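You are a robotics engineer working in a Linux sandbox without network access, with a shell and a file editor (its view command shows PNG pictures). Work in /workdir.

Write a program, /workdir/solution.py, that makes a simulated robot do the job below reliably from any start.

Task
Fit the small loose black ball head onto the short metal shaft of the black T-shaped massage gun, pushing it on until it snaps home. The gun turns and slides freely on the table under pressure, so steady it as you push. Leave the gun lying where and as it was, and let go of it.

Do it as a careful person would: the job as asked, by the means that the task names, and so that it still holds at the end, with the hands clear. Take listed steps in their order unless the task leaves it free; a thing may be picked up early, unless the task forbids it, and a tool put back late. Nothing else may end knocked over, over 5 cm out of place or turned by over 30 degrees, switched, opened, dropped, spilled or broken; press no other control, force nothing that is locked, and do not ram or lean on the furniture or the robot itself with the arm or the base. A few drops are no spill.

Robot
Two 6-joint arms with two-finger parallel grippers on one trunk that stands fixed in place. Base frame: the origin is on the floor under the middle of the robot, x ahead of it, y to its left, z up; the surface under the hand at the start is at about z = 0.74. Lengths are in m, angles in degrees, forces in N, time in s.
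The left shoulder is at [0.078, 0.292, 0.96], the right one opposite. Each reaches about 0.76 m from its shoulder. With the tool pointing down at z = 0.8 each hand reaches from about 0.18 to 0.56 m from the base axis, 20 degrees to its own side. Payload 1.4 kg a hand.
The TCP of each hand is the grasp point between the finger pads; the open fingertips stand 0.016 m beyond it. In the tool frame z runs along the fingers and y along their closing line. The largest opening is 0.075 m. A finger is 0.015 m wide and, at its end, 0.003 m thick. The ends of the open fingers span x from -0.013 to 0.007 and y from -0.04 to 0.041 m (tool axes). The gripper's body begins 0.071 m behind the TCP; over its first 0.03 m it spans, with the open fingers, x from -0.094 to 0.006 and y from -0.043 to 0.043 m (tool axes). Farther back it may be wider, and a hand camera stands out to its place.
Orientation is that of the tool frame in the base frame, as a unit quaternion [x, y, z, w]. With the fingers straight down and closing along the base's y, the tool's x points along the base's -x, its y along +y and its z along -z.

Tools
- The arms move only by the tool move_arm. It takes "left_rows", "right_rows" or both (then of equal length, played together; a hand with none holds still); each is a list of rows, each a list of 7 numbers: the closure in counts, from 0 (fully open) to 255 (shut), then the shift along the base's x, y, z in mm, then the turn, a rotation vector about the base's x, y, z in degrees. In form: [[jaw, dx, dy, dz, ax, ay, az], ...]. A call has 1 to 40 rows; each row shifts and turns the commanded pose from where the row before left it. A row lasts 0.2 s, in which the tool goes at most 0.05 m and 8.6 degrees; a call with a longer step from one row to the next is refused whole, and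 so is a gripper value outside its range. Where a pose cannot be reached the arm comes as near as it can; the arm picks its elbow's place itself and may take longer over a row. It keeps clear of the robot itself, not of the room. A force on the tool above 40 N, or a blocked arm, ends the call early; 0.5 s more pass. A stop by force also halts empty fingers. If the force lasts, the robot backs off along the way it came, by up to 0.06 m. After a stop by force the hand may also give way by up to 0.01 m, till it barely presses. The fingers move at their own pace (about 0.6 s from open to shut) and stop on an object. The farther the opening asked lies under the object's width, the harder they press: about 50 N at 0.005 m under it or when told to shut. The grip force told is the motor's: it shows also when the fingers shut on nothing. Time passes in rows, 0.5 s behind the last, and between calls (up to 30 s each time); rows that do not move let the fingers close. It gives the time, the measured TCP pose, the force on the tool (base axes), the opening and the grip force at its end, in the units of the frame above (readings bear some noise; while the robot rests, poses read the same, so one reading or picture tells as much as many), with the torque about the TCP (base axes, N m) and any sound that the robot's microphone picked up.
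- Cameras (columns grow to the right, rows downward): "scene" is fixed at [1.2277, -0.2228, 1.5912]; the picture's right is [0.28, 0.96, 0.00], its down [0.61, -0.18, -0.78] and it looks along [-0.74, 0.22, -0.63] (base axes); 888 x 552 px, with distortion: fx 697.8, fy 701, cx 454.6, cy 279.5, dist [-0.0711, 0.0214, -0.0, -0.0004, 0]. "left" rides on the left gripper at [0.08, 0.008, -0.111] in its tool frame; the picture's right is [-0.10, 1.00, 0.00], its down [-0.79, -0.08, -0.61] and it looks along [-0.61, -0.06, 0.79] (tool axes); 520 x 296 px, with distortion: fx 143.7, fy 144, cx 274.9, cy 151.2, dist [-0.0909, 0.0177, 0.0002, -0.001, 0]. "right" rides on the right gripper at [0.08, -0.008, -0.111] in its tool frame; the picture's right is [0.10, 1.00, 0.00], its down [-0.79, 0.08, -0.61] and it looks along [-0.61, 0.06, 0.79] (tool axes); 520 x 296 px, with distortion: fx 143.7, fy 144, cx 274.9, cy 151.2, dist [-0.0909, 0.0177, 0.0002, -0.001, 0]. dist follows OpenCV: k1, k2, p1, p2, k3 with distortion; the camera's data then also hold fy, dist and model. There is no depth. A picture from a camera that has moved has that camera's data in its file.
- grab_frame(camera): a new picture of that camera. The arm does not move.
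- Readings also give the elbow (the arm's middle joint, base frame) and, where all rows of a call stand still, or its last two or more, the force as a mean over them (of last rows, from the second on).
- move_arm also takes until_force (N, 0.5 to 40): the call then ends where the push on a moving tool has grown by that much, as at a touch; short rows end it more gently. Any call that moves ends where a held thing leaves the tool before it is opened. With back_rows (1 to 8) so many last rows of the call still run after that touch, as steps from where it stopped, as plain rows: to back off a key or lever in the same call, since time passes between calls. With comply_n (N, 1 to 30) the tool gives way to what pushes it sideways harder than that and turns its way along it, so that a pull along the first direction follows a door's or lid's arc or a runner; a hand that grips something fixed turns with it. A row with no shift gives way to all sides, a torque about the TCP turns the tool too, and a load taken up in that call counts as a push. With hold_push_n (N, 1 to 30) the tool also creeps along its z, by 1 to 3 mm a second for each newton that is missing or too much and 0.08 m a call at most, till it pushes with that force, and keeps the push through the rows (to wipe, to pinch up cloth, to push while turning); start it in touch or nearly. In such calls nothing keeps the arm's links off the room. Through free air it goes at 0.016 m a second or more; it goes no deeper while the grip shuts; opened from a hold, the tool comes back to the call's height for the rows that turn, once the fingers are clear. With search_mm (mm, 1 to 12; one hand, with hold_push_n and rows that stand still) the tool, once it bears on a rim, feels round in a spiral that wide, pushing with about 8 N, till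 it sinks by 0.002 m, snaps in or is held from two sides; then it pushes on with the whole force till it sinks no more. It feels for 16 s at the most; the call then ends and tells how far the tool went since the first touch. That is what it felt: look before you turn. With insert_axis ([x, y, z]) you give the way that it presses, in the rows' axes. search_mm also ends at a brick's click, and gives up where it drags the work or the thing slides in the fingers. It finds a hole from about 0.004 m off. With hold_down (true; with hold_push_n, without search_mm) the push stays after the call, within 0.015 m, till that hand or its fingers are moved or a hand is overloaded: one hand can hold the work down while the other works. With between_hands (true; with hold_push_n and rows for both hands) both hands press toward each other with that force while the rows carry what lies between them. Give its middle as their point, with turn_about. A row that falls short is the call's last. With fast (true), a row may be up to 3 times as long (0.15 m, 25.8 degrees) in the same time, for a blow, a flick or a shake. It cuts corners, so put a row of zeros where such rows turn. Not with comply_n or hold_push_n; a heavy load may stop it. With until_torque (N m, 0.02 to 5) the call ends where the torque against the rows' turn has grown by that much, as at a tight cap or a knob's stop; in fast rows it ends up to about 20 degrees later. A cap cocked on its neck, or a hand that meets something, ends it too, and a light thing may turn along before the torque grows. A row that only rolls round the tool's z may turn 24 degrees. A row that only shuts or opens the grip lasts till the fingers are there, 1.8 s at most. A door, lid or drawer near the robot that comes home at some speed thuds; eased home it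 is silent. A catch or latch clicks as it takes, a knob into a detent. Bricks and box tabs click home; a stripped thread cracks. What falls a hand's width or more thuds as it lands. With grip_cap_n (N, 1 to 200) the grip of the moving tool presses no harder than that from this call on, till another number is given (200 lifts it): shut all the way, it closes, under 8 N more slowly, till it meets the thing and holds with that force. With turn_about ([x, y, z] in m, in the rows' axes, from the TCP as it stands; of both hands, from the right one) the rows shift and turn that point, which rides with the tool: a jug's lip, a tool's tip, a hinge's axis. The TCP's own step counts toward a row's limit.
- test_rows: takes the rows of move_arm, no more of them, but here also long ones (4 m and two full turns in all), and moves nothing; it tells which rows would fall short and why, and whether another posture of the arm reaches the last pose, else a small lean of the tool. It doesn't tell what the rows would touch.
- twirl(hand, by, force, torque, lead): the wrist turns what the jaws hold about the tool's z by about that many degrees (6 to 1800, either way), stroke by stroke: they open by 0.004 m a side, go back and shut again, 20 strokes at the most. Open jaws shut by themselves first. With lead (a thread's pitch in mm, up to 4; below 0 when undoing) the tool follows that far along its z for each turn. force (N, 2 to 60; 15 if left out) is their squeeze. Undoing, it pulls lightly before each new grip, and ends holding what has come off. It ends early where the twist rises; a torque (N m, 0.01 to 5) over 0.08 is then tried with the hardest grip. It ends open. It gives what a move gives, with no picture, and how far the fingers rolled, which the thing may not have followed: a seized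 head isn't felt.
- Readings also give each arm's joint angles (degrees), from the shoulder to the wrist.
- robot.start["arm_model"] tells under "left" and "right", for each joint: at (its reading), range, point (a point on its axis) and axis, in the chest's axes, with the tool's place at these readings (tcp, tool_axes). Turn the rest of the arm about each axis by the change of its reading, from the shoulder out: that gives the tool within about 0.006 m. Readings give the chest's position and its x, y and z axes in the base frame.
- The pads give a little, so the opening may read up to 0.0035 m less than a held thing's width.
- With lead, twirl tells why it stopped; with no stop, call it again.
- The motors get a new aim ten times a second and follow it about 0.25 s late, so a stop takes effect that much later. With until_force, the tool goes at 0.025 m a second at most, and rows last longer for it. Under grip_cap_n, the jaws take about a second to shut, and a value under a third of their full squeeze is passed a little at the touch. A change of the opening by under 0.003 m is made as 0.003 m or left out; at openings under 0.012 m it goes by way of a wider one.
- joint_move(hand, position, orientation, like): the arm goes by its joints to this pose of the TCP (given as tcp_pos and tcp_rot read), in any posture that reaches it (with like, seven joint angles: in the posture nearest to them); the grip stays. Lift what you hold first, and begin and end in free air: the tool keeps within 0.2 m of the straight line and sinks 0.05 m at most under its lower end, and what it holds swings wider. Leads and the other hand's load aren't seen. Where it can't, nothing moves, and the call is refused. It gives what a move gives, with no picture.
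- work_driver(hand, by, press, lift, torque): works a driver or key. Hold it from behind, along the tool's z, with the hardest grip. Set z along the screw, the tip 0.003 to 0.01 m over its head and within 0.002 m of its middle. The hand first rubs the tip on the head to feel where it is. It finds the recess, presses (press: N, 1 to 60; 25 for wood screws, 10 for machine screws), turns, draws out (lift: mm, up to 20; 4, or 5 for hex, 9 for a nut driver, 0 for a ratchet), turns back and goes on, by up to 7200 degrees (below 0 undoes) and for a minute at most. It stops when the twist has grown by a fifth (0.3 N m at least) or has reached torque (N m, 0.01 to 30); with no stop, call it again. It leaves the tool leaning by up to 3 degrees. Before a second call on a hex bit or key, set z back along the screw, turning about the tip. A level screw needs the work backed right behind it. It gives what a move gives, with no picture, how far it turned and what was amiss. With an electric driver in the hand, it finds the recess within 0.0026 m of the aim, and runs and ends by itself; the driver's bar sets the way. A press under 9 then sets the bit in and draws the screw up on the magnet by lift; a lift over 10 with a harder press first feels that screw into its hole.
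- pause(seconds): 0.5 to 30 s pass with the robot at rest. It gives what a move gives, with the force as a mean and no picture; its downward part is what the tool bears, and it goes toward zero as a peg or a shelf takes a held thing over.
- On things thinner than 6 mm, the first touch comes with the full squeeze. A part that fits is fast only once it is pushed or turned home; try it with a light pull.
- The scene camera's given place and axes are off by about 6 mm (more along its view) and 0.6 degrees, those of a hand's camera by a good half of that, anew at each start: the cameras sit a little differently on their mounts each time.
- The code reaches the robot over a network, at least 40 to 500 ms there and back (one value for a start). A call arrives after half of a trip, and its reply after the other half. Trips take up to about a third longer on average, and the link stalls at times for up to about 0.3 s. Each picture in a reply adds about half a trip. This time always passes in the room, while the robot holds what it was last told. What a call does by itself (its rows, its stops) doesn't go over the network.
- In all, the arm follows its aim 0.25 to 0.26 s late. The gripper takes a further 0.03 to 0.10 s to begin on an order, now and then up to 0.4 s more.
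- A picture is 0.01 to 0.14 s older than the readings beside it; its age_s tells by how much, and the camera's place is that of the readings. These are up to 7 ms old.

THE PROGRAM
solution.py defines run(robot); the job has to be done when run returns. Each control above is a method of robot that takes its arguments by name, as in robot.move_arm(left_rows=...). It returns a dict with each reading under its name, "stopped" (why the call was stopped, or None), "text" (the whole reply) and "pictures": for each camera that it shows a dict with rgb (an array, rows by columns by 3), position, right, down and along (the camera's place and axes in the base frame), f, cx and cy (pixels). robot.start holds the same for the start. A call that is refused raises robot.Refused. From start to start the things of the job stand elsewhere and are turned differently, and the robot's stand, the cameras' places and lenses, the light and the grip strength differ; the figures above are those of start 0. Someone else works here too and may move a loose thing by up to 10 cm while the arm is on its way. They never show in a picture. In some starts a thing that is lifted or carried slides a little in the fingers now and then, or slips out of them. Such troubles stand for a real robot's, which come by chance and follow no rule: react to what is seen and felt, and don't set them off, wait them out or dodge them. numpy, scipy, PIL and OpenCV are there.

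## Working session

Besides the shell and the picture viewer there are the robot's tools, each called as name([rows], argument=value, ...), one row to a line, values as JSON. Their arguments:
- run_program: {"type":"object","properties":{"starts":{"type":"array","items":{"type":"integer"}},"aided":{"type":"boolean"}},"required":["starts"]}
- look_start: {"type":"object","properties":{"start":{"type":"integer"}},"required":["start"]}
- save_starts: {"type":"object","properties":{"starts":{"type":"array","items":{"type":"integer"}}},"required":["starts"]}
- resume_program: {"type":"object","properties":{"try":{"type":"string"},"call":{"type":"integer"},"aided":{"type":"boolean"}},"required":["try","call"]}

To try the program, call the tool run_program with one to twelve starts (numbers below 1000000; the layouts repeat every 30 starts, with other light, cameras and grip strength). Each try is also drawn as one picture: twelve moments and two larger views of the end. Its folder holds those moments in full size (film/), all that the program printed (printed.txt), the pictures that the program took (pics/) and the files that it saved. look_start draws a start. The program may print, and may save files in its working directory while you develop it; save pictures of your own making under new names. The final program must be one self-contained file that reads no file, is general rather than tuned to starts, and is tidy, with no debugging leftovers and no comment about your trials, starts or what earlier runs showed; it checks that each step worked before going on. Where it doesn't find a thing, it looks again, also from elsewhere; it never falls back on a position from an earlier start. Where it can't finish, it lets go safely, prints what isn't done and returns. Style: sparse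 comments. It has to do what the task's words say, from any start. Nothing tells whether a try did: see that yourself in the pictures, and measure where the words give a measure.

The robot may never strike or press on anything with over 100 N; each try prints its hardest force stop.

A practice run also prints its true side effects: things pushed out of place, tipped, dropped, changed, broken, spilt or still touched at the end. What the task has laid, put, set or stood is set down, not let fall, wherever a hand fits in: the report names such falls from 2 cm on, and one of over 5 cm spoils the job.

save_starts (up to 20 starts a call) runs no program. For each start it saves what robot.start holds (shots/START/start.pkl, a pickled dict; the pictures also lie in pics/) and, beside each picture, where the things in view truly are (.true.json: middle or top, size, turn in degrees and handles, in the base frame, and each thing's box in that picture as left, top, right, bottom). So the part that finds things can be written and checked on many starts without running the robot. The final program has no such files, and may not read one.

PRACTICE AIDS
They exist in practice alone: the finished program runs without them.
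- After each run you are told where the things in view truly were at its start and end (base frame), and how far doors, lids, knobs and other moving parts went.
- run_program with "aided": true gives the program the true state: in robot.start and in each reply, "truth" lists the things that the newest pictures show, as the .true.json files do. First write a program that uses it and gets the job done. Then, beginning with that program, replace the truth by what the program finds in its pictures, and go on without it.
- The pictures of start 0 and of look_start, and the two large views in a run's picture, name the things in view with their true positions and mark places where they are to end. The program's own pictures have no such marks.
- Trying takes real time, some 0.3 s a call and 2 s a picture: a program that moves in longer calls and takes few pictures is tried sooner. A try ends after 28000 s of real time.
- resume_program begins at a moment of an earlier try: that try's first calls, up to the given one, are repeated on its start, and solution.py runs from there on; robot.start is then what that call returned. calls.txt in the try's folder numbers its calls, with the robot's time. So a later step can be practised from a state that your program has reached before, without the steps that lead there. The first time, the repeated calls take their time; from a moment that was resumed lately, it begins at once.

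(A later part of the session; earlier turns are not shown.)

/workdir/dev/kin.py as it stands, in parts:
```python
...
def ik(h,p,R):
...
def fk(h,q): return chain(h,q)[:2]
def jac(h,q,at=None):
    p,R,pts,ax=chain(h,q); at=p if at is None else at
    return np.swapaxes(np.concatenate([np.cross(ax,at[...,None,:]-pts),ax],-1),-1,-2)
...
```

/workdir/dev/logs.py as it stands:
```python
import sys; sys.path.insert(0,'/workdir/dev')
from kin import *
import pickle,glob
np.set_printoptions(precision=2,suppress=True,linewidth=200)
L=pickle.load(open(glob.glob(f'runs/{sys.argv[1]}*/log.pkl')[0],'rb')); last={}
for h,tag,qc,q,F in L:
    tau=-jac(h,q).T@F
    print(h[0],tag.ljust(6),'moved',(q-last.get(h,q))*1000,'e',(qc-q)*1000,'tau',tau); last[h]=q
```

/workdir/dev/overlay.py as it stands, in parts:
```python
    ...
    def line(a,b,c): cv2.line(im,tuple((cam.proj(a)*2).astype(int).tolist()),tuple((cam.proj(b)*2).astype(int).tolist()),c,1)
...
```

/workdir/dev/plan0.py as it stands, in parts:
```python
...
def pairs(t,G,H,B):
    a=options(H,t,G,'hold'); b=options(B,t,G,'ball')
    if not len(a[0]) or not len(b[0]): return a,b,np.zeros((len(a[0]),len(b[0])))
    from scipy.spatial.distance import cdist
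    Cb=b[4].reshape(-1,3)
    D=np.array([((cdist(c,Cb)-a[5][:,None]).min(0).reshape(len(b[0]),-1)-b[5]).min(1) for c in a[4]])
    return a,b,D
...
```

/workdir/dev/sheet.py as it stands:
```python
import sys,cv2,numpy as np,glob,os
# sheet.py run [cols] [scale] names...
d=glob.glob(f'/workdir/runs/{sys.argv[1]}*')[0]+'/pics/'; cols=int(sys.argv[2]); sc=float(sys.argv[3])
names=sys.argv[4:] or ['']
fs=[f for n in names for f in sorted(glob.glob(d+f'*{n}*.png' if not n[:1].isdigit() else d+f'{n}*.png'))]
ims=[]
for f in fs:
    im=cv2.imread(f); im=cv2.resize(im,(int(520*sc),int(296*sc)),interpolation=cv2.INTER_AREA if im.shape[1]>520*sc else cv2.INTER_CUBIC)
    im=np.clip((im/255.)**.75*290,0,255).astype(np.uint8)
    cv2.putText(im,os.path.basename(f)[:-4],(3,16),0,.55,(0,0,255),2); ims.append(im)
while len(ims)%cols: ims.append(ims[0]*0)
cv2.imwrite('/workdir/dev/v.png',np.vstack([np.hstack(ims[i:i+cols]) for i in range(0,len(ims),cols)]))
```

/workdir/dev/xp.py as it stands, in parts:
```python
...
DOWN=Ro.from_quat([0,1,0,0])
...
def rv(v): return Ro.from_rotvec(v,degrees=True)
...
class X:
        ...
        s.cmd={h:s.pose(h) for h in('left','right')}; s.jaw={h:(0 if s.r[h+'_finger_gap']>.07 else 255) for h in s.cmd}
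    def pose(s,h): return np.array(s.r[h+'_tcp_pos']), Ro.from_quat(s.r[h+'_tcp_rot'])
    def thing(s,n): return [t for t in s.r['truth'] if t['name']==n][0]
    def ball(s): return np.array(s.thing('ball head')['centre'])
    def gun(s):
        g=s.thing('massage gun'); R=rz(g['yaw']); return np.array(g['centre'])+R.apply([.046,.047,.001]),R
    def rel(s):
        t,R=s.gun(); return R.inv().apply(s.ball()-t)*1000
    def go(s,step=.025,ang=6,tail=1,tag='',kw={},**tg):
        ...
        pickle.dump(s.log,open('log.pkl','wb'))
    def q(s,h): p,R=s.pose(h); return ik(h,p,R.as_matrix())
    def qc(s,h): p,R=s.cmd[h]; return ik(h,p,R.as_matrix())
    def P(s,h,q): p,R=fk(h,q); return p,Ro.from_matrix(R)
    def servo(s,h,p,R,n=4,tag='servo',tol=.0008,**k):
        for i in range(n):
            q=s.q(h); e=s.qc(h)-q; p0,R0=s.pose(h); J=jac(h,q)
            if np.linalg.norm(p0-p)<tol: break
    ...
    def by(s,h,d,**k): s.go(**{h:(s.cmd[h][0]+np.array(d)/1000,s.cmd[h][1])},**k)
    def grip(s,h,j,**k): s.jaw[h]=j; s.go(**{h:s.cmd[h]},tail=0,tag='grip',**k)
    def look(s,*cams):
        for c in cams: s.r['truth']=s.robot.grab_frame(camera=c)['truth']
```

run_program(starts=[1], aided=true)

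```text
start 1: the program crashed; ended at 7 s after 7 calls; force stops 0; side effects: gun head is still touched; picture: runs/009_start1/film.png
truly, at the start (base frame, m): massage gun middle [0.363, 0.012, 0.76], turned -71.0 degrees; ball head middle [0.37, -0.11, 0.755], turned -90.0 degrees; mate cup middle [0.558, -0.267, 0.788], turned -90.0 degrees; flask cup middle [0.558, -0.365, 0.972], turned -70.0 degrees; vacuum flask middle [0.558, -0.365, 0.857], turned -70.0 degrees; flat side panel middle [0.615, 0.219, 0.74], its own corners [[0.509, 0.277, 0.74], [0.507, 0.165, 0.74], [0.722, 0.161, 0.74], [0.724, 0.273, 0.74]], 100% lying open; phone middle [0.647, -0.12, 0.79], turned -130.0 degrees; flat side panel middle [0.676, 0.211, 0.741], its own corners [[0.572, 0.273, 0.741], [0.565, 0.162, 0.741], [0.78, 0.148, 0.74], [0.787, 0.26, 0.74]], 100% lying open; inner tier steel tube middle [0.567, 0.502, 0.951], turned -164.0 degrees; panel sleeve middle [0.566, 0.506, 0.951], turned -164.0 degrees; inner tier side panel middle [0.566, 0.506, 0.85], its own corners [[0.55, 0.56, 0.758], [0.582, 0.452, 0.758], [0.582, 0.452, 0.942], [0.55, 0.56, 0.942]], 5% lying open; pen middle [0.55, -0.46, 0.745], turned -30.0 degrees; carton lid middle [0.733, -0.188, 0.795], turned to -0.0 degrees (shut 0.0, open 170.0); panel sleeve middle [0.566, 0.506, 0.748], turned -164.0 degrees; green carton middle [0.733, -0.188, 0.767], turned -130.0 degrees; black case middle [0.695, -0.366, 0.767], turned -130.0 degrees
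truly, at the end (base frame, m): massage gun middle [0.363, 0.012, 0.76], turned -71.0 degrees; ball head middle [0.377, -0.143, 0.795], turned -89.0 degrees; mate cup middle [0.558, -0.267, 0.788], turned -90.0 degrees; phone middle [0.647, -0.12, 0.79], turned -130.0 degrees; vacuum flask middle [0.558, -0.365, 0.857], turned -70.0 degrees; flat side panel middle [0.615, 0.219, 0.74], its own corners [[0.509, 0.277, 0.74], [0.507, 0.165, 0.74], [0.722, 0.161, 0.74], [0.724, 0.273, 0.74]], 100% lying open; flask cup middle [0.558, -0.365, 0.972], turned -70.0 degrees; flat side panel middle [0.676, 0.211, 0.741], its own corners [[0.572, 0.273, 0.741], [0.565, 0.162, 0.741], [0.78, 0.148, 0.74], [0.787, 0.26, 0.74]], 100% lying open; carton lid middle [0.733, -0.188, 0.795], turned to -0.0 degrees (shut 0.0, open 170.0); pen middle [0.55, -0.46, 0.745], turned -30.0 degrees; green carton middle [0.733, -0.188, 0.767], turned -130.0 degrees; inner tier steel tube middle [0.567, 0.502, 0.951], turned -164.0 degrees; panel sleeve middle [0.566, 0.506, 0.951], turned -164.0 degrees; inner tier side panel middle [0.566, 0.506, 0.85], its own corners [[0.55, 0.56, 0.758], [0.582, 0.452, 0.758], [0.582, 0.452, 0.942], [0.55, 0.56, 0.942]], 5% lying open; black case middle [0.695, -0.366, 0.767], turned -130.0 degrees; panel sleeve middle [0.566, 0.506, 0.748], turned -164.0 degrees
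truly, parts that move: carton lid turns from 0 (shut) to 170 (open) degrees: -0 at the start, -0 to -0 on the way, -0 at the end
[[ -24.4   33.2  111.     7.9  -14.4 -135.2]] [[19.3 51.5 72.8 41.8 20.  90.3]]
   2.0  r: p[ 369.2 -111.1  819.2] e[-0.8 -1.1  4.2] r[ 0.5 -0.3  0.5] F[-0.7 -1.3  2.2] g75.0 
   3.3 servo r: p[ 367.5 -110.6  756.3] e[0.8 0.3 5.3] r[ 0.4 -0.2  0.2] F[ 0.1 -0.5  2.3] g75.0 
   4.3 servo r: p[ 369.2 -111.3  757. ] e[-9.6 -4.1 -6.1] r[-0.6  1.8  0.4] F[-1.6 -0.4 -2. ] g75.0 
   5.4 grip r: p[ 372.2 -109.8  758.3] e[-6.6 -2.6 -4.8] r[-0.2  1.   0.2] F[ 1.2  0.6 -0.8] g25.3 
ball in tool [1.3 2.8 3.3]
   6.8  r: p[ 378.2 -146.3  798.4] e[-0.6  0.9 -4.7] r[-0.   0.2 -0.1] F[ 2.3  3.  -2.8] g25.2 
Traceback (most recent call last):
  File "solution.py", line 13, in run
    x.go(left=(ph+[0,0,.07],Rh)); x.look('left'); print(x.thing('massage gun'))
    ~~~~^^^^^^^^^^^^^^^^^^^^^^^^
  File "/workdir/dev/xp.py", line 30, in go
    s.r=s.robot.move_arm(**a,**kw); s.say(tag,tg)
        ~~~~~~~~~~~~~~~~^^^^^^^^^^
Refused: a row must be a list of 7 entries
```

```bash
cd /workdir; cut -c1-200 runs/009_start1/printed.txt | head -14; tail -1 runs/009_start1/calls.txt; ls runs/009_start1/pics/*.png; python3 dev/sheet.py 009 3 1.1 00[1-9] 0[1-9]
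```

```text
[[ -24.4   33.2  111.     7.9  -14.4 -135.2]] [[19.3 51.5 72.8 41.8 20.  90.3]]
   2.0  r: p[ 369.2 -111.1  819.2] e[-0.8 -1.1  4.2] r[ 0.5 -0.3  0.5] F[-0.7 -1.3  2.2] g75.0 
   3.3 servo r: p[ 367.5 -110.6  756.3] e[0.8 0.3 5.3] r[ 0.4 -0.2  0.2] F[ 0.1 -0.5  2.3] g75.0 
   4.3 servo r: p[ 369.2 -111.3  757. ] e[-9.6 -4.1 -6.1] r[-0.6  1.8  0.4] F[-1.6 -0.4 -2. ] g75.0 
   5.4 grip r: p[ 372.2 -109.8  758.3] e[-6.6 -2.6 -4.8] r[-0.2  1.   0.2] F[ 1.2  0.6 -0.8] g25.3 
ball in tool [1.3 2.8 3.3]
   6.8  r: p[ 378.2 -146.3  798.4] e[-0.6  0.9 -4.7] r[-0.   0.2 -0.1] F[ 2.3  3.  -2.8] g25.2 
Traceback (most recent call last):
  File "solution.py", line 13, in run
    x.go(left=(ph+[0,0,.07],Rh)); x.look('left'); print(x.thing('massage gun'))
6 6.8 s move_arm
runs/009_start1/pics/000_left.png
runs/009_start1/pics/000_right.png
runs/009_start1/pics/000_scene.png
runs/009_start1/pics/006_right.png
```

View /workdir/dev/v.png

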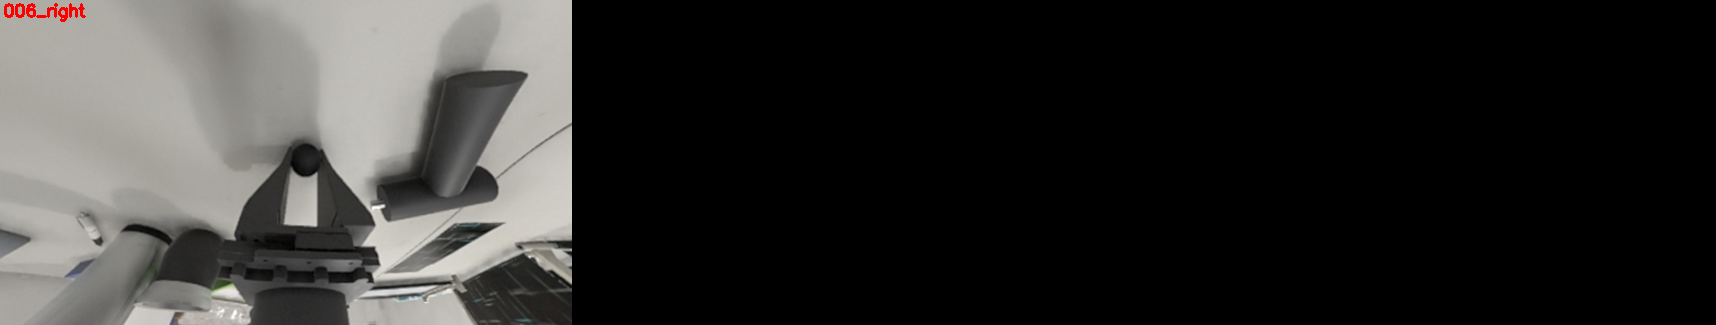

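```bash
cd /workdir; cat > solution.py <<'E'
import sys; sys.path.insert(0,'/workdir/dev')
from xp import *
from plan0 import *
def run(robot):
    x=X(robot); ball=x.ball(); t,G=x.gun(); ax=G.apply([1,0,0])
    a,b,D=pairs(t,G.as_matrix(),'left','right')
    ca=abs(a[0][:,1])*100+abs(a[0][:,3])/10+abs(a[0][:,4])/5+100*(a[0][:,1]==0); cb=(b[0][:,2]==0)*100+abs(b[0][:,3]+10)/10+abs(b[0][:,4])/10+abs(b[0][:,5])/5
    i,j=np.unravel_index(np.argmin(ca[:,None]+cb[None]+1000*(D<.025)),D.shape); print(a[0][i]*[1000,1000,1,1,1],b[0][j],D[i,j])
    ph,Rh=a[1][i],Ro.from_matrix(a[2][i]); pb,Rb=b[1][j],Ro.from_matrix(b[2][j])
    x.go(right=(ball+[0,0,.06],DOWN))
    x.servo('right',ball+[0.0,0,.003],DOWN,n=1,tol=.002)
    x.grip('right',255); x.look('right'); print('ball in tool',x.pose('right')[1].inv().apply(x.ball()-x.pose('right')[0])*1000)
    x.by('right',[0,-40,40])
    x.go(left=(ph+[0,0,.07],Rh)); x.look('left'); print(x.thing('massage gun'))
    x.servo('left',ph,Rh,n=2,tol=.002); x.look('left')
    x.grip('left',255); x.look('left','scene'); print(x.thing('massage gun'))
    x.go(right=(pb+ax*.05+[0,0,.02],Rb))
    for i,gx in enumerate((40,33,32)):
        print('rel',x.rel()); t,G=x.gun()
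        x.servo('right',x.pose('right')[0]+G.apply(np.array([gx,0,0])-x.rel())/1000,Rb)
    x.look('right','left','scene'); print('rel',x.rel())
E
```

```text
(no output)
```

run_program(starts=[1], aided=true)

```text
start 1: the program ran to its end; ended at 31 s after 29 calls; force stops 0; side effects: gun head is still touched; massage gun is still touched; picture: runs/010_start1/film.png
truly, at the start (base frame, m): massage gun middle [0.363, 0.012, 0.76], turned -71.0 degrees; ball head middle [0.37, -0.11, 0.755], turned -90.0 degrees; mate cup middle [0.558, -0.267, 0.788], turned -90.0 degrees; flask cup middle [0.558, -0.365, 0.972], turned -70.0 degrees; vacuum flask middle [0.558, -0.365, 0.857], turned -70.0 degrees; flat side panel middle [0.615, 0.219, 0.74], its own corners [[0.509, 0.277, 0.74], [0.507, 0.165, 0.74], [0.722, 0.161, 0.74], [0.724, 0.273, 0.74]], 100% lying open; phone middle [0.647, -0.12, 0.79], turned -130.0 degrees; flat side panel middle [0.676, 0.211, 0.741], its own corners [[0.572, 0.273, 0.741], [0.565, 0.162, 0.741], [0.78, 0.148, 0.74], [0.787, 0.26, 0.74]], 100% lying open; inner tier steel tube middle [0.567, 0.502, 0.951], turned -164.0 degrees; panel sleeve middle [0.566, 0.506, 0.951], turned -164.0 degrees; inner tier side panel middle [0.566, 0.506, 0.85], its own corners [[0.55, 0.56, 0.758], [0.582, 0.452, 0.758], [0.582, 0.452, 0.942], [0.55, 0.56, 0.942]], 5% lying open; pen middle [0.55, -0.46, 0.745], turned -30.0 degrees; carton lid middle [0.733, -0.188, 0.795], turned to -0.0 degrees (shut 0.0, open 170.0); panel sleeve middle [0.566, 0.506, 0.748], turned -164.0 degrees; green carton middle [0.733, -0.188, 0.767], turned -130.0 degrees; black case middle [0.695, -0.366, 0.767], turned -130.0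 degrees
truly, at the end (base frame, m): massage gun middle [0.363, 0.011, 0.76], turned -71.0 degrees; ball head middle [0.436, -0.046, 0.761], turned -159.0 degrees; phone middle [0.647, -0.12, 0.79], turned -130.0 degrees; mate cup middle [0.558, -0.267, 0.788], turned -90.0 degrees; loose steel tube middle [0.729, 0.003, 0.745], turned -90.0 degrees; loose steel tube middle [0.741, -0.022, 0.745], turned -92.0 degrees; flat side panel middle [0.615, 0.219, 0.74], its own corners [[0.509, 0.277, 0.74], [0.507, 0.165, 0.74], [0.722, 0.161, 0.74], [0.724, 0.273, 0.74]], 100% lying open; green carton middle [0.733, -0.188, 0.767], turned -130.0 degrees; carton lid middle [0.733, -0.188, 0.795], turned to -0.0 degrees (shut 0.0, open 170.0); loose steel tube middle [0.77, -0.01, 0.745], turned -92.0 degrees; loose steel tube middle [0.775, -0.042, 0.745], turned -92.0 degrees; flat side panel middle [0.676, 0.211, 0.741], its own corners [[0.572, 0.273, 0.741], [0.565, 0.162, 0.741], [0.78, 0.148, 0.74], [0.787, 0.26, 0.74]], 100% lying open; flask cup middle [0.558, -0.365, 0.972], turned -70.0 degrees; black case middle [0.695, -0.366, 0.767], turned -130.0 degrees
truly, parts that move: carton lid turns from 0 (shut) to 170 (open) degrees: -0 at the start, -0 to -0 on the way, -0 at the end
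[-60. -40.  90. -10.  10.] [  0.   0. 180. -25.   0.   0.] 0.025400633498670663
   2.2  r: p[ 370.1 -111.4  819.1] e[ 0.1 -1.4  4.1] r[ 0.7 -0.3  0.3] F[ 0.2 -0.7  2.4] g75.0 
   3.6 servo r: p[ 367.  -109.6  756.2] e[0.4 0.8 5.1] r[ 0.5 -0.3 -0. ] F[1.  0.  2.3] g75.0 
   4.8 grip r: p[ 366.2 -112.5  755.8] e[-0.4 -2.1  4.7] r[-0.2 -0.3  0.2] F[-1.  -1.4  2.5] g25.3 
ball in tool [-3.8  1.5  0.8]
   6.2  r: p[ 366.5 -149.7  785.9] e[-0.1  0.7 -5.2] r[-0.3 -0.1 -0. ] F[ 2.8  1.9 -1.4] g25.3 
  12.3  l: p[366.2  30.3 836.1] e[ 2.5  2.2 -0.7] r[ 0.2 -0.   0.7] F[ 0.9 -1.1  1. ] g75.0 
{'name': 'massage gun', 'centre': [0.363, 0.012, 0.76], 'size': [0.118, 0.136, 0.042], 'yaw': -71.0, 'tilt': 1, 'foot_top_z': [0.737, 0.782]}
  13.9 servo l: p[363.4  31.4 764.1] e[4.6 2.4 5.1] r[-0.3 -0.9  0.4] F[-0.6  0.1  2.9] g75.0 
  14.9 servo l: p[364.3  25.4 766.6] e[-1.1  7.6 -6.9] r[1.2 0.5 0.4] F[ 1.3 -0.5 -2.1] g75.0 
  16.1 grip l: p[364.2  25.4 766.6] e[-1.2  7.6 -6.9] r[1.3 0.5 0.4] F[ 1.  -0.4 -1. ] g36.6 
{'name': 'massage gun', 'centre': [0.364, 0.011, 0.76], 'size': [0.118, 0.136, 0.042], 'yaw': -71.0, 'tilt': 1, 'foot_top_z': [0.737, 0.782]}
  19.6  r: p[447.8 -77.9 791.7] e[3.8 1.  5.3] r[-0.4 -0.9  0.3] F[0.6 1.2 1.5] g25.3 
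rel [67.7  3.7 30. ]
  20.8 servo r: p[432.6 -54.1 756.2] e[ 5.  -1.4  3.8] r[-0.3 -1.1  0.3] F[-0.8 -0.9  3.3] g25.3 
  21.7 servo r: p[438.8 -52.8 761.7] e[-2.4 -2.1 -7.9] r[-0.9  0.5  0.4] F[-1.5 -1.6 -1.3] g25.3 
  22.7 servo r: p[436.2 -52.2 762. ] e[ 1.2 -2.2 -7.6] r[-0.7 -0.3  0.3] F[ 4.4  0.5 -2.4] g25.3 
  23.6 servo r: p[435.9 -53.6 762.1] e[ 0.6 -1.1 -7.2] r[-0.6 -0.2  0.3] F[ 2.8  0.3 -1.7] g27.8 
rel [40.2  0.5  0. ]
  24.6 servo r: p[437.4 -45.9 760.6] e[ 3.2 -2.2  2. ] r[-0.3 -0.5 -0.3] F[-5.2 -1.8  0.2] g28.3 
  25.5 servo r: p[434.6 -48.9 761.5] e[ 1.  -1.7 -4.9] r[-0.9 -0.1 -0. ] F[ 0.4  0.1 -3. ] g28.3 
  26.5 servo r: p[432.  -46.2 762.6] e[ 1.3 -1.8 -4.4] r[-0.5  0.2 -0.1] F[ 0.3 -0.4 -1.5] g28.3 
  27.4 servo r: p[430.6 -48.3 756.5] e[2.9 2.5 4.6] r[ 0.4 -0.3  0.2] F[-4.5 -1.3  2.7] g28.2 
rel [35.1 -1.9 -5. ]
  28.4 servo r: p[437.2 -42.5 762.6] e[ 1.4 -1.3 -6. ] r[-0.5  0.1 -0.1] F[ 2.7  1.4 -0.9] g28.3 
  29.3 servo r: p[432.8 -45.1 762.3] e[ 1.9  0.2 -5.2] r[-0.6 -0.2 -0. ] F[1.4 0.6 0.3] g28.3 
  30.3 servo r: p[428.5 -45.6 758.6] e[ 6.7 -0.2  5.5] r[-0.1 -1.4 -0. ] F[ 1.  -0.4  1.2] g28.3 
  31.2 servo r: p[435.9 -44.9 762. ] e[-3.1 -2.8 -7.2] r[-0.8  0.6  0.2] F[-4.  -0.8 -0.4] g28.3 
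rel [31.7  3.5  0. ]
```

```bash
cd /workdir; cut -c1-200 runs/010_start1/printed.txt | head -14; tail -1 runs/010_start1/calls.txt; python3 dev/sheet.py 010 3 1.1 00[1-9] 0[1-9]
```

```text
[-60. -40.  90. -10.  10.] [  0.   0. 180. -25.   0.   0.] 0.025400633498670663
   2.2  r: p[ 370.1 -111.4  819.1] e[ 0.1 -1.4  4.1] r[ 0.7 -0.3  0.3] F[ 0.2 -0.7  2.4] g75.0 
   3.6 servo r: p[ 367.  -109.6  756.2] e[0.4 0.8 5.1] r[ 0.5 -0.3 -0. ] F[1.  0.  2.3] g75.0 
   4.8 grip r: p[ 366.2 -112.5  755.8] e[-0.4 -2.1  4.7] r[-0.2 -0.3  0.2] F[-1.  -1.4  2.5] g25.3 
ball in tool [-3.8  1.5  0.8]
   6.2  r: p[ 366.5 -149.7  785.9] e[-0.1  0.7 -5.2] r[-0.3 -0.1 -0. ] F[ 2.8  1.9 -1.4] g25.3 
  12.3  l: p[366.2  30.3 836.1] e[ 2.5  2.2 -0.7] r[ 0.2 -0.   0.7] F[ 0.9 -1.1  1. ] g75.0 
{'name': 'massage gun', 'centre': [0.363, 0.012, 0.76], 'size': [0.118, 0.136, 0.042], 'yaw': -71.0, 'tilt': 1, 'foot_top_z': [0.737, 0.782]}
  13.9 servo l: p[363.4  31.4 764.1] e[4.6 2.4 5.1] r[-0.3 -0.9  0.4] F[-0.6  0.1  2.9] g75.0 
  14.9 servo l: p[364.3  25.4 766.6] e[-1.1  7.6 -6.9] r[1.2 0.5 0.4] F[ 1.3 -0.5 -2.1] g75.0 
  16.1 grip l: p[364.2  25.4 766.6] e[-1.2  7.6 -6.9] r[1.3 0.5 0.4] F[ 1.  -0.4 -1. ] g36.6 
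{'name': 'massage gun', 'centre': [0.364, 0.011, 0.76], 'size': [0.118, 0.136, 0.042], 'yaw': -71.0, 'tilt': 1, 'foot_top_z': [0.737, 0.782]}
  19.6  r: p[447.8 -77.9 791.7] e[3.8 1.  5.3] r[-0.4 -0.9  0.3] F[0.6 1.2 1.5] g25.3 
rel [67.7  3.7 30. ]
29 31.4 s grab_frame
```

View /workdir/dev/v.png

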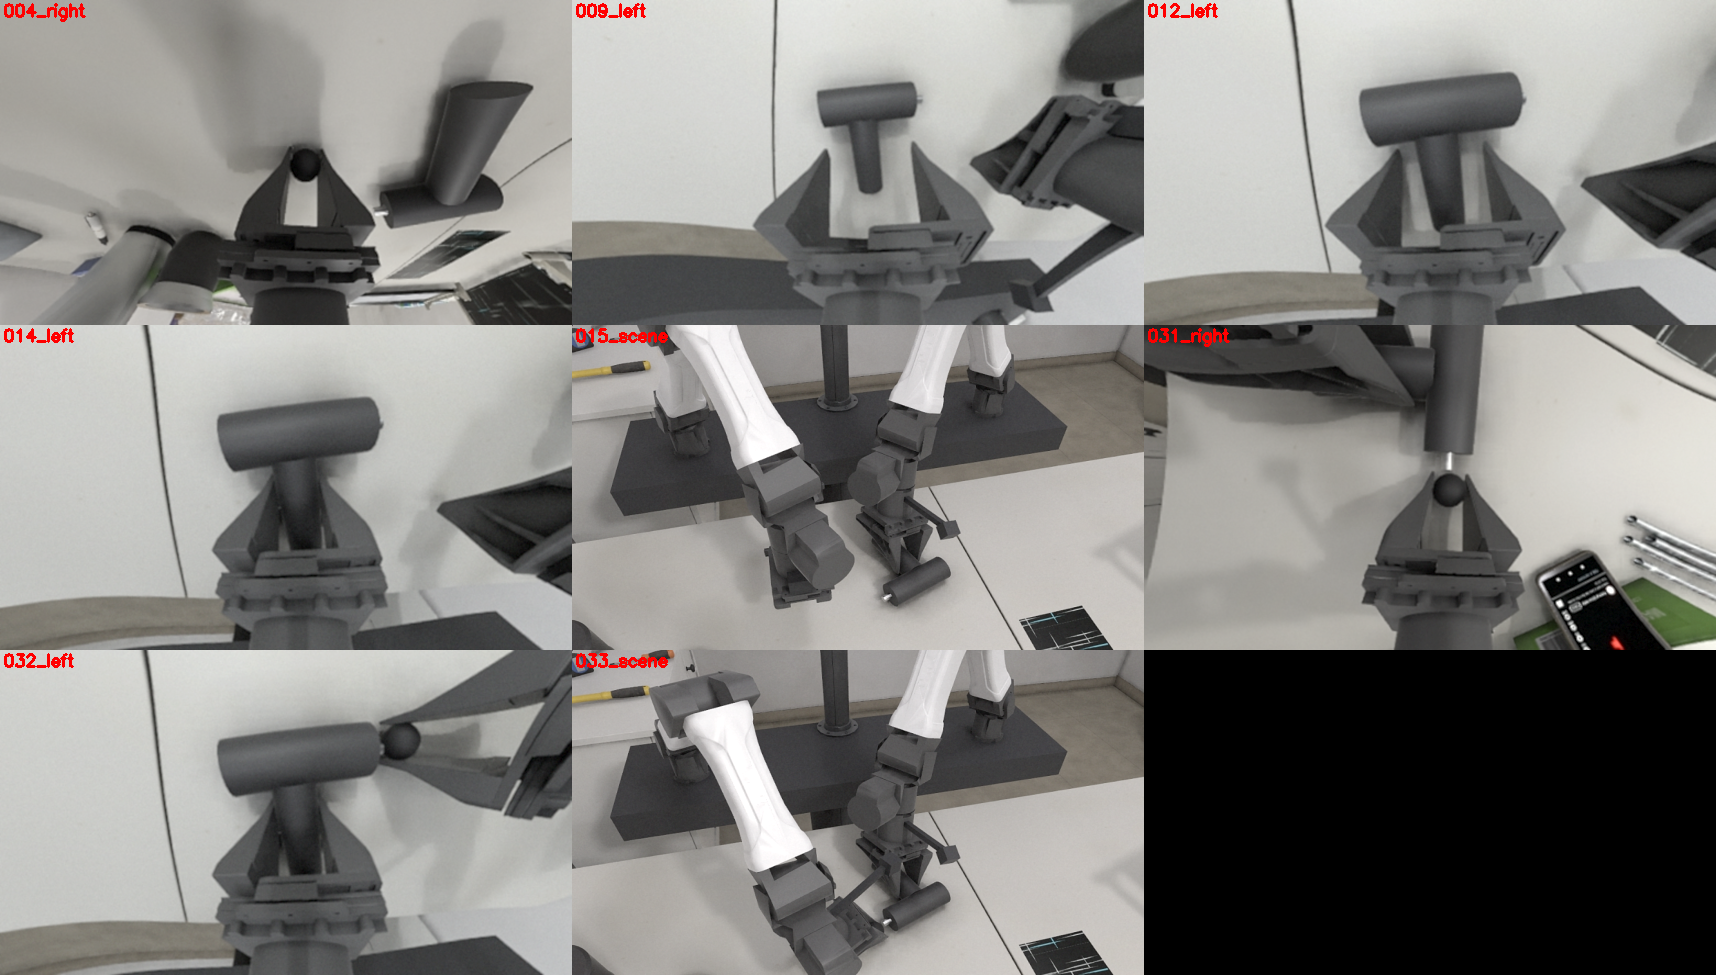

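```bash
cd /workdir; python3 - <<'E'
s=open('dev/xp.py').read()
s=s.replace("    def pose(s,h)","""    def restore(s,run):
        import glob
        L=pickle.load(open(glob.glob(f'/workdir/runs/{run}*/log.pkl')[0],'rb'))
        for h in s.cmd:
            c=[e for e in L if e[0]==h]
            if c:
                e=min(c[::-1],key=lambda e:round(abs(e[3]-s.q(h)).sum(),3)); s.cmd[h]=s.P(h,e[2])
    def pose(s,h)""")
open('dev/xp.py','w').write(s)
E
cat > solution.py <<'E'
import sys; sys.path.insert(0,'/workdir/dev')
from xp import *
def run(robot):
    x=X(robot); x.restore('010'); x.look('scene'); t,G=x.gun(); ax=G.apply([1,0,0]); at=t+ax*.028
    q0={h:x.qc(h) for h in x.cmd}
    d={h:sg*jac(h,x.q(h),at)[:3].T@ax/K for h,sg in(('left',1),('right',-1))}
    print({h:v*1000 for h,v in d.items()})
    for f in(1,2,3,4,6,8,10,12,14,16,18,20,23,26):
        x.go(tag=f'F{f}',tail=2,step=.004,**{h:x.P(h,q0[h]+d[h]*f) for h in d}); g=x.thing('massage gun'); print('   rel',x.rel(),g['centre'],g['yaw'],g['tilt'])
    x.look('left','right')
E
```

```text
(no output)
```

resume_program(try="010_start1", call=29, aided=true)

```text
start 1: the program ran to its end; ended at 60 s after 17 calls; force stops 0; side effects: gun head is still touched; massage gun is still touched; picture: runs/011_start1/film.png
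truly, at the start (base frame, m): massage gun middle [0.363, 0.012, 0.76], turned -71.0 degrees; ball head middle [0.37, -0.11, 0.755], turned -90.0 degrees; mate cup middle [0.558, -0.267, 0.788], turned -90.0 degrees; flask cup middle [0.558, -0.365, 0.972], turned -70.0 degrees; vacuum flask middle [0.558, -0.365, 0.857], turned -70.0 degrees; flat side panel middle [0.615, 0.219, 0.74], its own corners [[0.509, 0.277, 0.74], [0.507, 0.165, 0.74], [0.722, 0.161, 0.74], [0.724, 0.273, 0.74]], 100% lying open; phone middle [0.647, -0.12, 0.79], turned -130.0 degrees; flat side panel middle [0.676, 0.211, 0.741], its own corners [[0.572, 0.273, 0.741], [0.565, 0.162, 0.741], [0.78, 0.148, 0.74], [0.787, 0.26, 0.74]], 100% lying open; inner tier steel tube middle [0.567, 0.502, 0.951], turned -164.0 degrees; panel sleeve middle [0.566, 0.506, 0.951], turned -164.0 degrees; inner tier side panel middle [0.566, 0.506, 0.85], its own corners [[0.55, 0.56, 0.758], [0.582, 0.452, 0.758], [0.582, 0.452, 0.942], [0.55, 0.56, 0.942]], 5% lying open; pen middle [0.55, -0.46, 0.745], turned -30.0 degrees; carton lid middle [0.733, -0.188, 0.795], turned to -0.0 degrees (shut 0.0, open 170.0); panel sleeve middle [0.566, 0.506, 0.748], turned -164.0 degrees; green carton middle [0.733, -0.188, 0.767], turned -130.0 degrees; black case middle [0.695, -0.366, 0.767], turned -130.0 degrees
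truly, at the end (base frame, m): massage gun middle [0.327, 0.012, 0.778], turned -75.0 degrees; ball head middle [0.412, -0.03, 0.775], turned -157.0 degrees; phone middle [0.647, -0.12, 0.79], turned -130.0 degrees; loose steel tube middle [0.729, 0.003, 0.745], turned -90.0 degrees; flat side panel middle [0.615, 0.219, 0.74], its own corners [[0.509, 0.277, 0.74], [0.507, 0.165, 0.74], [0.722, 0.161, 0.74], [0.724, 0.273, 0.74]], 100% lying open; loose steel tube middle [0.741, -0.022, 0.745], turned -92.0 degrees; flat side panel middle [0.676, 0.211, 0.741], its own corners [[0.572, 0.273, 0.741], [0.565, 0.162, 0.741], [0.78, 0.148, 0.74], [0.787, 0.26, 0.74]], 100% lying open; carton lid middle [0.733, -0.188, 0.795], turned to -0.0 degrees (shut 0.0, open 170.0); loose steel tube middle [0.77, -0.01, 0.745], turned -92.0 degrees; green carton middle [0.733, -0.188, 0.767], turned -130.0 degrees; loose steel tube middle [0.775, -0.042, 0.745], turned -92.0 degrees; flask cup middle [0.558, -0.365, 0.972], turned -70.0 degrees
truly, parts that move: carton lid turns from 0 (shut) to 170 (open) degrees: -0 at the start, -0 to -0 on the way, -0 at the end
 -71.0 1
  43.7 F10 l: p[363.8  19.3 768.3] e[-26.   77.4 -50.4] r[14.5  8.7  7.6] F[-3.2 10.7 -0.8] g36.6 r: p[433.2 -39.  766.2] e[ 13.8 -31.8 -19.3] r[-6.7 -1.4 -2.2] F[ 1.7 -8.1 -1.2] g28.2 
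   rel [26.9  5.1  2. ] [0.363, 0.008, 0.761] -71.0 1
  46.1 F12 l: p[361.5  27.5 767. ] e[-31.8 100.  -63.3] r[18.7 11.1 10.7] F[-0.8  7.1 -1.1] g36.6 r: p[433.  -42.2 762.6] e[ 17.7 -41.6 -26.3] r[-9.8 -2.3 -2.8] F[ 7.9 -9.1 -1.8] g28.3 {'stopped': 'stopped in row 7 (left hand): the arm was blocked; the commanded pose is now the measured one', 'stops so far': 1, 'stopped in row 7 (left hand)': 'the arm was blocked; the commanded pose is now the measured one'}
   rel [34.8  2.4  0. ] [0.361, 0.013, 0.76] -70.0 1
  48.1 F14 l: p[360.2  24.2 767. ] e[-36.1 110.7 -75.7] r[20.8 12.3 11. ] F[ 2.2  0.1 -3.4] g36.5 r: p[431.1 -38.8 765.4] e[ 20.  -44.6 -27.1] r[-9.5 -2.3 -3.2] F[-0.9 -1.5 -0.3] g28.2 {'stops so far': 1}
   rel [27.9  5.7  3. ] [0.36, 0.011, 0.76] -72.0 1
  50.0 F16 l: p[357.2  24.4 767.6] e[-41.5 124.5 -88.2] r[23.5 14.4 12.2] F[ 3.1  0.8 -5.1] g36.5 r: p[427.8 -37.9 765.3] e[ 21.  -50.  -30.8] r[-10.5  -2.3  -3.5] F[ 2.5 -2.6 -1. ] g28.2 {'stops so far': 1}
   rel [27.3  7.   2. ] [0.356, 0.011, 0.76] -72.0 1
  52.0 F18 l: p[352.1  24.4 770.2] e[-48.5 137.6 -99.5] r[25.9 16.8 13.2] F[ 2.3  2.1 -7.5] g36.5 r: p[423.3 -36.5 766.6] e[ 20.8 -54.8 -33.2] r[-11.7  -2.   -3.6] F[ 1.5 -4.2 -0.5] g28.2 {'stops so far': 1}
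   rel [26.6  9.2  1. ] [0.35, 0.012, 0.763] -73.0 0
  54.0 F20 l: p[347.7  25.2 773.2] e[ -54.2  150.9 -111.1] r[28.6 18.8 14.4] F[ 2.9  1.3 -7.7] g36.5 r: p[418.9 -34.9 768.8] e[ 20.8 -59.2 -34.8] r[-12.2  -1.7  -4. ] F[ 2.9 -4.9 -0.8] g28.2 {'stops so far': 1}
   rel [26.6  9.2  0. ] [0.346, 0.013, 0.765] -73.0 0
  57.0 F23 l: p[333.9  41.  771.4] e[ -68.9  184.4 -135.9] r[35.7 23.8 17.9] F[  1.3   5.2 -10.3] g36.6 r: p[413.9 -34.5 770.3] e[ 22.5 -67.5 -39. ] r[-14.5  -2.   -4. ] F[ 3.8 -7.3  0.7] g28.3 {'stopped': 'stopped in row 10 (left hand): the arm was blocked; the commanded pose is now the measured one', 'stops so far': 2, 'stopped in row 10 (left hand)': 'the arm was blocked; the commanded pose is now the measured one'}
   rel [41.5 11.9  2. ] [0.333, 0.027, 0.765] -72.0 2
  59.6 F26 l: p[329.9  26.3 784.2] e[ -72.4  186.  -147.3] r[36.3 24.7 17.1] F[ 2.4 -1.4 -6.7] g36.5 r: p[410.6 -26.5 776.7] e[ 25.9 -67.9 -38.5] r[-13.6  -2.1  -4.4] F[-1.9 -1.4  0.3] g28.2 {'stops so far': 2}
   rel [16.6 24.2 -4. ] [0.327, 0.012, 0.778] -75.0 2
```

```bash
cd /workdir; head -12 runs/011_start1/printed.txt | cut -c1-220; python3 dev/logs.py 011 | head -14
```

```text
{'left': array([ -3. ,  -2.3,  -4.9, -21.6,  -8.1,   8.3]), 'right': array([ 5.4, -0. , -0. , -0.2, 13. ,  0.4])}
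  33.1 F1 l: p[363.2  24.4 767. ] e[ -5.1  14.4 -10. ] r[2.6 1.3 0.8] F[ 0.5  2.  -1.7] g36.6 r: p[435.  -42.1 763.5] e[-2.1 -3.7 -7.3] r[-0.9  0.5  0. ] F[ 0.6 -0.  -1.8] g28.3 
   rel [29.8  4.1  1. ] [0.363, 0.01, 0.76] -71.0 1
  34.7 F2 l: p[363.4  22.8 767.1] e[ -7.7  20.6 -13.7] r[3.7 2.  1.4] F[ 0.1  1.7 -0.3] g36.6 r: p[434.3 -40.2 764.9] e[-0.9 -5.4 -7.4] r[-1.1  0.4 -0.2] F[-0.5 -1.2 -1.8] g28.3 
   rel [27.9  4.8  2. ] [0.363, 0.009, 0.76] -71.0 1
  36.2 F3 l: p[363.3  22.4 767.2] e[-10.5  27.9 -17.5] r[5.1 2.8 2.1] F[-0.2  3.5 -1.2] g36.6 r: p[434.2 -40.  765.4] e[ 0.9 -8.7 -8.5] r[-1.8  0.1 -0.3] F[ 1.6 -1.8 -1.9] g28.3 
   rel [27.9  4.8  3. ] [0.363, 0.009, 0.76] -71.0 1
  37.8 F4 l: p[363.5  21.9 767.3] e[-12.9  35.1 -21.6] r[6.4 3.7 2.9] F[-2.   6.4 -1.2] g36.6 r: p[434.1 -39.8 765.3] e[  2.7 -12.1 -10.2] r[-2.6 -0.  -0.6] F[ 0.  -3.2 -0.4] g28.3 
   rel [27.9  4.8  3. ] [0.363, 0.009, 0.76] -71.0 1
  39.8 F6 l: p[363.7  20.7 767.8] e[-17.6  49.1 -30.2] r[8.9 5.3 4.5] F[-0.6  3.6 -1.6] g36.6 r: p[433.8 -39.6 765.7] e[  6.3 -18.8 -13. ] r[-4.  -0.4 -1.1] F[ 1.2 -5.  -0.8] g28.3 
   rel [27.9  4.8  3. ] [0.363, 0.009, 0.76] -71.0 1
  41.7 F8 l: p[363.5  20.2 767.9] e[-22.3  63.6 -40. ] r[11.8  7.   6. ] F[-3.   9.3 -1. ] g36.6 r: p[433.5 -39.3 766. ] e[ 10.  -25.4 -16.1] r[-5.4 -0.9 -1.8] F[ 7.2 -5.  -1.9] g28.3 
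l F1     moved [0. 0. 0. 0. 0. 0.] e [ -7.81 -13.44 -14.88 -22.44 -12.24   2.53] tau [-0.77 -0.89 -0.91 -0.38 -0.36  0.07]
r F1     moved [0. 0. 0. 0. 0. 0.] e [  2.59 -12.98  -1.79  -1.16  12.4    3.51] tau [ 0.16 -0.62 -0.15  0.13  0.3  -0.01]
l F2     moved [-0.41 -0.37  1.74 -8.3  -4.2   1.42] e [-10.4  -15.4  -21.51 -35.74 -16.19   9.37] tau [-0.64 -0.41 -0.65 -0.35 -0.25  0.15]
r F2     moved [ 2.06 -2.24  2.71 -2.96  8.85  2.02] e [  5.97 -10.77  -4.55   1.6   16.53   1.88] tau [ 0.27 -0.86 -0.6  -0.09  0.27  0.09]
l F3     moved [-0.94  0.36 -1.27  1.    0.23 -0.92] e [-12.45 -18.08 -25.13 -58.35 -24.56  18.55] tau [-1.1  -1.04 -1.48 -0.75 -0.34  0.24]
r F3     moved [ 0.54 -0.37 -1.69  2.53 -0.14 -2.44] e [ 10.86 -10.42  -2.9   -1.13  29.64   4.72] tau [ 1.09 -0.54 -0.    0.26  0.46 -0.01]
l F4     moved [ 0.77  0.27 -1.7   0.67 -2.9   0.45] e [-16.21 -20.68 -28.32 -80.62 -29.8   26.37] tau [-1.55 -1.63 -2.81 -1.44 -0.52  0.45]
r F4     moved [ 0.37  2.44 -4.16  4.58  0.48 -0.36] e [ 15.93 -12.89   1.21  -5.91  42.13   5.47] tau [ 1.19 -0.33 -0.4  -0.16  0.42  0.07]
l F6     moved [-0.53 -0.95 -0.04 -3.96 -2.69 -2.62] e [ -21.66  -24.38  -38.07 -119.86  -43.4    45.52] tau [-1.25 -1.35 -1.8  -0.93 -0.39  0.44]
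r F6     moved [ 0.4   0.38 -2.11  4.3   0.9   0.94] e [ 26.4  -13.32   3.24 -10.61  67.17   5.33] tau [ 2.11 -0.42 -0.33 -0.09  0.71  0.09]
l F8     moved [-1.14  0.15 -0.8   0.62  0.05  0.85] e [ -26.5   -29.18  -47.06 -163.68  -59.74   61.2 ] tau [-2.34 -2.05 -3.9  -2.04 -0.79  0.75]
r F8     moved [ 0.94 -2.09  2.66 -1.55 -0.21  2.86] e [ 36.33 -11.28   0.49  -9.46  93.32   3.25] tau [ 3.68  0.17  1.35  1.03  1.13 -0.18]
l F10    moved [-0.5   0.33 -2.57  0.57 -0.89 -0.54] e [ -31.98  -34.17  -54.27 -207.45  -75.14   78.27] tau [-2.73 -2.25 -4.41 -2.35 -0.91  0.86]
r F10    moved [ 0.34  0.89 -1.67  2.33  1.85 -1.77] e [ 46.85 -12.21   2.07 -12.2  117.42   5.8 ] tau [ 3.46 -0.62 -0.54 -0.13  1.22  0.11]
```

```bash
cd /workdir; python3 - <<'E'
s=open('dev/xp.py').read()
s=s.replace("    def q(s,h): p,R=s.pose(h); return ik(h,p,R.as_matrix())","""    def q(s,h):
        a=s.r[h+'_joint angles']; sg=-1 if h=='left' else 1
        q=np.radians([sg*a[0],a[1],a[3]-13.72,a[4],-sg*(a[5]-90),sg*a[6]])
        p,R=s.pose(h); p0,R0=fk(h,q); J=jac(h,q)
        W=np.r_[[1/3e-5]*3,[1/6e-4]*3]; e=np.r_[p-p0,Ro.from_matrix(R.as_matrix()@R0.T).as_rotvec()]
        return q+np.linalg.lstsq(np.vstack([J*W[:,None],np.eye(6)/5e-4]),np.r_[e*W,np.zeros(6)],rcond=None)[0]""")
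open('dev/xp.py','w').write(s)
E
python3 - <<'E'
import sys; sys.path.insert(0,'/workdir/dev')
from kin import *
import pickle
np.set_printoptions(precision=2,suppress=True)
D={'left':[],'right':[]}
for s in range(30):
    d=pickle.load(open(f'/workdir/shots/{s}/start.pkl','rb'))
    for h in D:
        m=d['arm_model'][h]; a=m['at']; sg=-1 if h=='left' else 1
        q=np.radians([sg*a[0],a[1],a[3]-13.72,a[4],-sg*(a[5]-90),sg*a[6]])
        p,R=fk(h,q); D[h].append(np.r_[(np.array(d[h+'_tcp_pos'])-p)*1000,np.degrees(Ro.from_matrix(np.array(m['tool_axes']).T@R.T).as_rotvec())])
for h in D: print(np.mean(D[h],0),np.std(D[h],0))
E
cat > solution.py <<'E'
import sys; sys.path.insert(0,'/workdir/dev')
from xp import *
def run(robot):
    x=X(robot); h='right'
    x.go(right=(np.array([.47,-.17,.81]),rv([0,-15,0])*DOWN),tail=2,tag='move')
    x.say=lambda *a:None
    for j in range(5):
        st=[.0015,.003,.003,.002,.002][j]; out=[]; q0=x.q(h)
        for d in [1]*9+[-1]*17+[1]*15+[-1]*7:
            qc=x.qc(h); qc[j]+=d*st; x.go(right=x.P(h,qc),tail=0)
            out.append(((x.qc(h)-q0)[j]*1000,*((x.q(h)-q0)*1000)))
        np.save(f'j{j}.npy',out)
E
```

```text
[ 0.16 -0.12  0.15 -0.01 -0.04 -0.  ] [0.12 0.11 0.11 0.01 0.   0.  ]
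[ 0.1   0.    0.14  0.02 -0.03  0.  ] [0.12 0.1  0.13 0.01 0.01 0.  ]
```

run_program(starts=[17,10])

```text
start 17: the program ran to its end; ended at 204 s after 241 calls; force stops 0; side effects: none; picture: runs/012_start17/film.png
truly, at the start (base frame, m): massage gun middle [0.399, 0.15, 0.76], turned 2.0 degrees; ball head middle [0.47, -0.06, 0.755], turned -90.0 degrees
truly, at the end (base frame, m): massage gun middle [0.399, 0.15, 0.76], turned 2.0 degrees; ball head middle [0.47, -0.06, 0.755], turned -90.0 degrees; mate cup middle [0.658, -0.217, 0.788], turned -90.0 degrees; vacuum flask middle [0.658, -0.315, 0.857], turned -70.0 degrees; flask cup middle [0.658, -0.315, 0.972], turned -70.0 degrees; phone middle [0.747, -0.07, 0.79], turned -130.0 degrees; pen middle [0.65, -0.41, 0.745], turned -30.0 degrees; black case middle [0.795, -0.316, 0.767], turned -130.0 degrees; carton lid middle [0.833, -0.138, 0.795], turned to -0.0 degrees (shut 0.0, open 170.0); green carton middle [0.833, -0.138, 0.767], turned -130.0 degrees; parts tray middle [0.57, -0.57, 0.757], turned -10.0 degrees; loose steel tube middle [0.841, 0.028, 0.745], turned -92.0 degrees; loose steel tube middle [0.829, 0.053, 0.745], turned -90.0 degrees; instruction leaflet middle [0.896, -0.236, 0.794], its own corners [[0.931, -0.109, 0.804], [0.778, -0.294, 0.806], [0.863, -0.363, 0.8], [1.013, -0.178, 0.779]], 100% lying open; loose steel tube middle [0.875, 0.008, 0.745], turned -92.0 degrees
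truly, parts that move: carton lid turns from 0 (shut) to 170 (open) degrees: -0 at the start, -0 to -0 on the way, -0 at the end
   3.4 move r: p[ 465.4 -168.7  813.5] e[-4.6  1.3  3.5] r[ 0.   0.2 -0.1] F[-5.6 -1.1  0.7] g75.0

start 10: the program ran to its end; ended at 224 s after 241 calls; force stops 0; side effects: none; picture: runs/012_start10/film.png
truly, at the start (base frame, m): massage gun middle [0.412, 0.183, 0.76], turned 13.0 degrees; ball head middle [0.37, -0.06, 0.755], turned -90.0 degrees; mate cup middle [0.558, -0.217, 0.788], turned -90.0 degrees; flask cup middle [0.558, -0.315, 0.972], turned -70.0 degrees; vacuum flask middle [0.558, -0.315, 0.857], turned -70.0 degrees; panel sleeve middle [0.566, 0.556, 0.951], turned -164.0 degrees; phone middle [0.647, -0.07, 0.79], turned -130.0 degrees; flat side panel middle [0.615, 0.269, 0.74], its own corners [[0.509, 0.327, 0.74], [0.507, 0.215, 0.74], [0.722, 0.211, 0.74], [0.724, 0.323, 0.74]], 100% lying open; inner tier side panel middle [0.566, 0.556, 0.85], its own corners [[0.55, 0.61, 0.758], [0.582, 0.502, 0.758], [0.582, 0.502, 0.942], [0.55, 0.61, 0.942]], 5% lying open
truly, at the end (base frame, m): massage gun middle [0.412, 0.183, 0.76], turned 13.0 degrees; mate cup middle [0.558, -0.217, 0.788], turned -90.0 degrees; ball head middle [0.37, -0.06, 0.755], turned -90.0 degrees; vacuum flask middle [0.558, -0.315, 0.857], turned -70.0 degrees; phone middle [0.647, -0.07, 0.79], turned -130.0 degrees; flask cup middle [0.558, -0.315, 0.972], turned -70.0 degrees; pen middle [0.55, -0.41, 0.745], turned -30.0 degrees; carton lid middle [0.733, -0.138, 0.795], turned to -0.0 degrees (shut 0.0, open 170.0); black case middle [0.695, -0.316, 0.767], turned -130.0 degrees; green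 carton middle [0.733, -0.138, 0.767], turned -130.0 degrees; instruction leaflet middle [0.796, -0.236, 0.794], its own corners [[0.831, -0.109, 0.804], [0.678, -0.294, 0.806], [0.763, -0.363, 0.8], [0.913, -0.178, 0.779]], 100% lying open; parts tray middle [0.47, -0.57, 0.757], turned -10.0 degrees; panel sleeve middle [0.566, 0.556, 0.951], turned -164.0 degrees; flat side panel middle [0.615, 0.269, 0.74], its own corners [[0.509, 0.327, 0.74], [0.507, 0.215, 0.74], [0.722, 0.211, 0.74], [0.724, 0.323, 0.74]], 100% lying open; cracker box middle [0.725, -0.52, 0.754], turned -65.0 degrees; inner tier side panel middle [0.566, 0.556, 0.85], its own corners [[0.55, 0.61, 0.758], [0.582, 0.502, 0.758], [0.582, 0.502, 0.942], [0.55, 0.61, 0.942]], 5% lying open
truly, parts that move: carton lid turns from 0 (shut) to 170 (open) degrees: -0 at the start, -0 to -0 on the way, -0 at the end
   3.4 move r: p[ 467.  -170.9  812. ] e[-3.  -0.9  2. ] r[ 0.1  0.1 -0.1] F[-6.2 -1.5  0.4] g75.1
```

```bash
cd /workdir; python3 -c "import matplotlib; print(matplotlib.__version__)"; python3 - <<'E'
import numpy as np, cv2
W=360;H=360; rows=[]
for run in('012_start17','012_start10'):
    ims=[]
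    for j in range(5):
        a=np.load(f'runs/{run}/j{j}.npy'); im=np.full((H,W,3),255,np.uint8)
        sc=150/abs(a[:,[0,j+1]]).max()
        P=lambda x,y:(int(W/2+x*sc),int(H/2-y*sc))
        for g in range(-60,61,5):
            cv2.line(im,P(g,-99),P(g,99),(225,225,225)); cv2.line(im,P(-99,g),P(99,g),(225,225,225))
        cv2.line(im,P(-99,-99),P(99,99),(0,200,0))
        for i in range(len(a)):
            cv2.circle(im,P(a[i,0],a[i,j+1]),2,(0,0,255),-1)
            if i: cv2.line(im,P(a[i-1,0],a[i-1,j+1]),P(a[i,0],a[i,j+1]),(255,0,0))
        cv2.putText(im,f'j{j+1} grid 5 mrad',(5,15),0,.5,(0,0,0)); ims.append(im)
        print(run,j,'others range',np.round(np.ptp(a[:,1:],axis=0),1))
    rows.append(np.hstack(ims))
cv2.imwrite('dev/v.png',np.vstack(rows))
E
```

```text
012_start17 0 others range [18.  10.8  9.5 11.7  2.2  7.8]
012_start17 1 others range [ 3.9 29.   9.9 12.6  2.3  1.4]
012_start17 2 others range [ 4.1  3.4 53.7 15.7  2.2  1.6]
012_start17 3 others range [ 4.   3.  12.9 35.5  2.3  1.4]
012_start17 4 others range [ 5.5  2.3  6.5 14.  15.6  1.3]
012_start10 0 others range [17.   8.6 14.7  8.6  2.6  5.8]
012_start10 1 others range [ 4.  27.7  9.7 11.   2.7  1.8]
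012_start10 2 others range [ 4.1  2.6 43.6 12.2  3.8  1.8]
012_start10 3 others range [ 4.3  2.7  9.3 28.9  3.7  1.4]
012_start10 4 others range [ 5.   1.7  5.7 10.4 21.7  1.4]Traceback (most recent call last):
  File "<string>", line 1, in <module>
    import matplotlib; print(matplotlib.__version__)
    ^^^^^^^^^^^^^^^^^
ModuleNotFoundError: No module named 'matplotlib'
```

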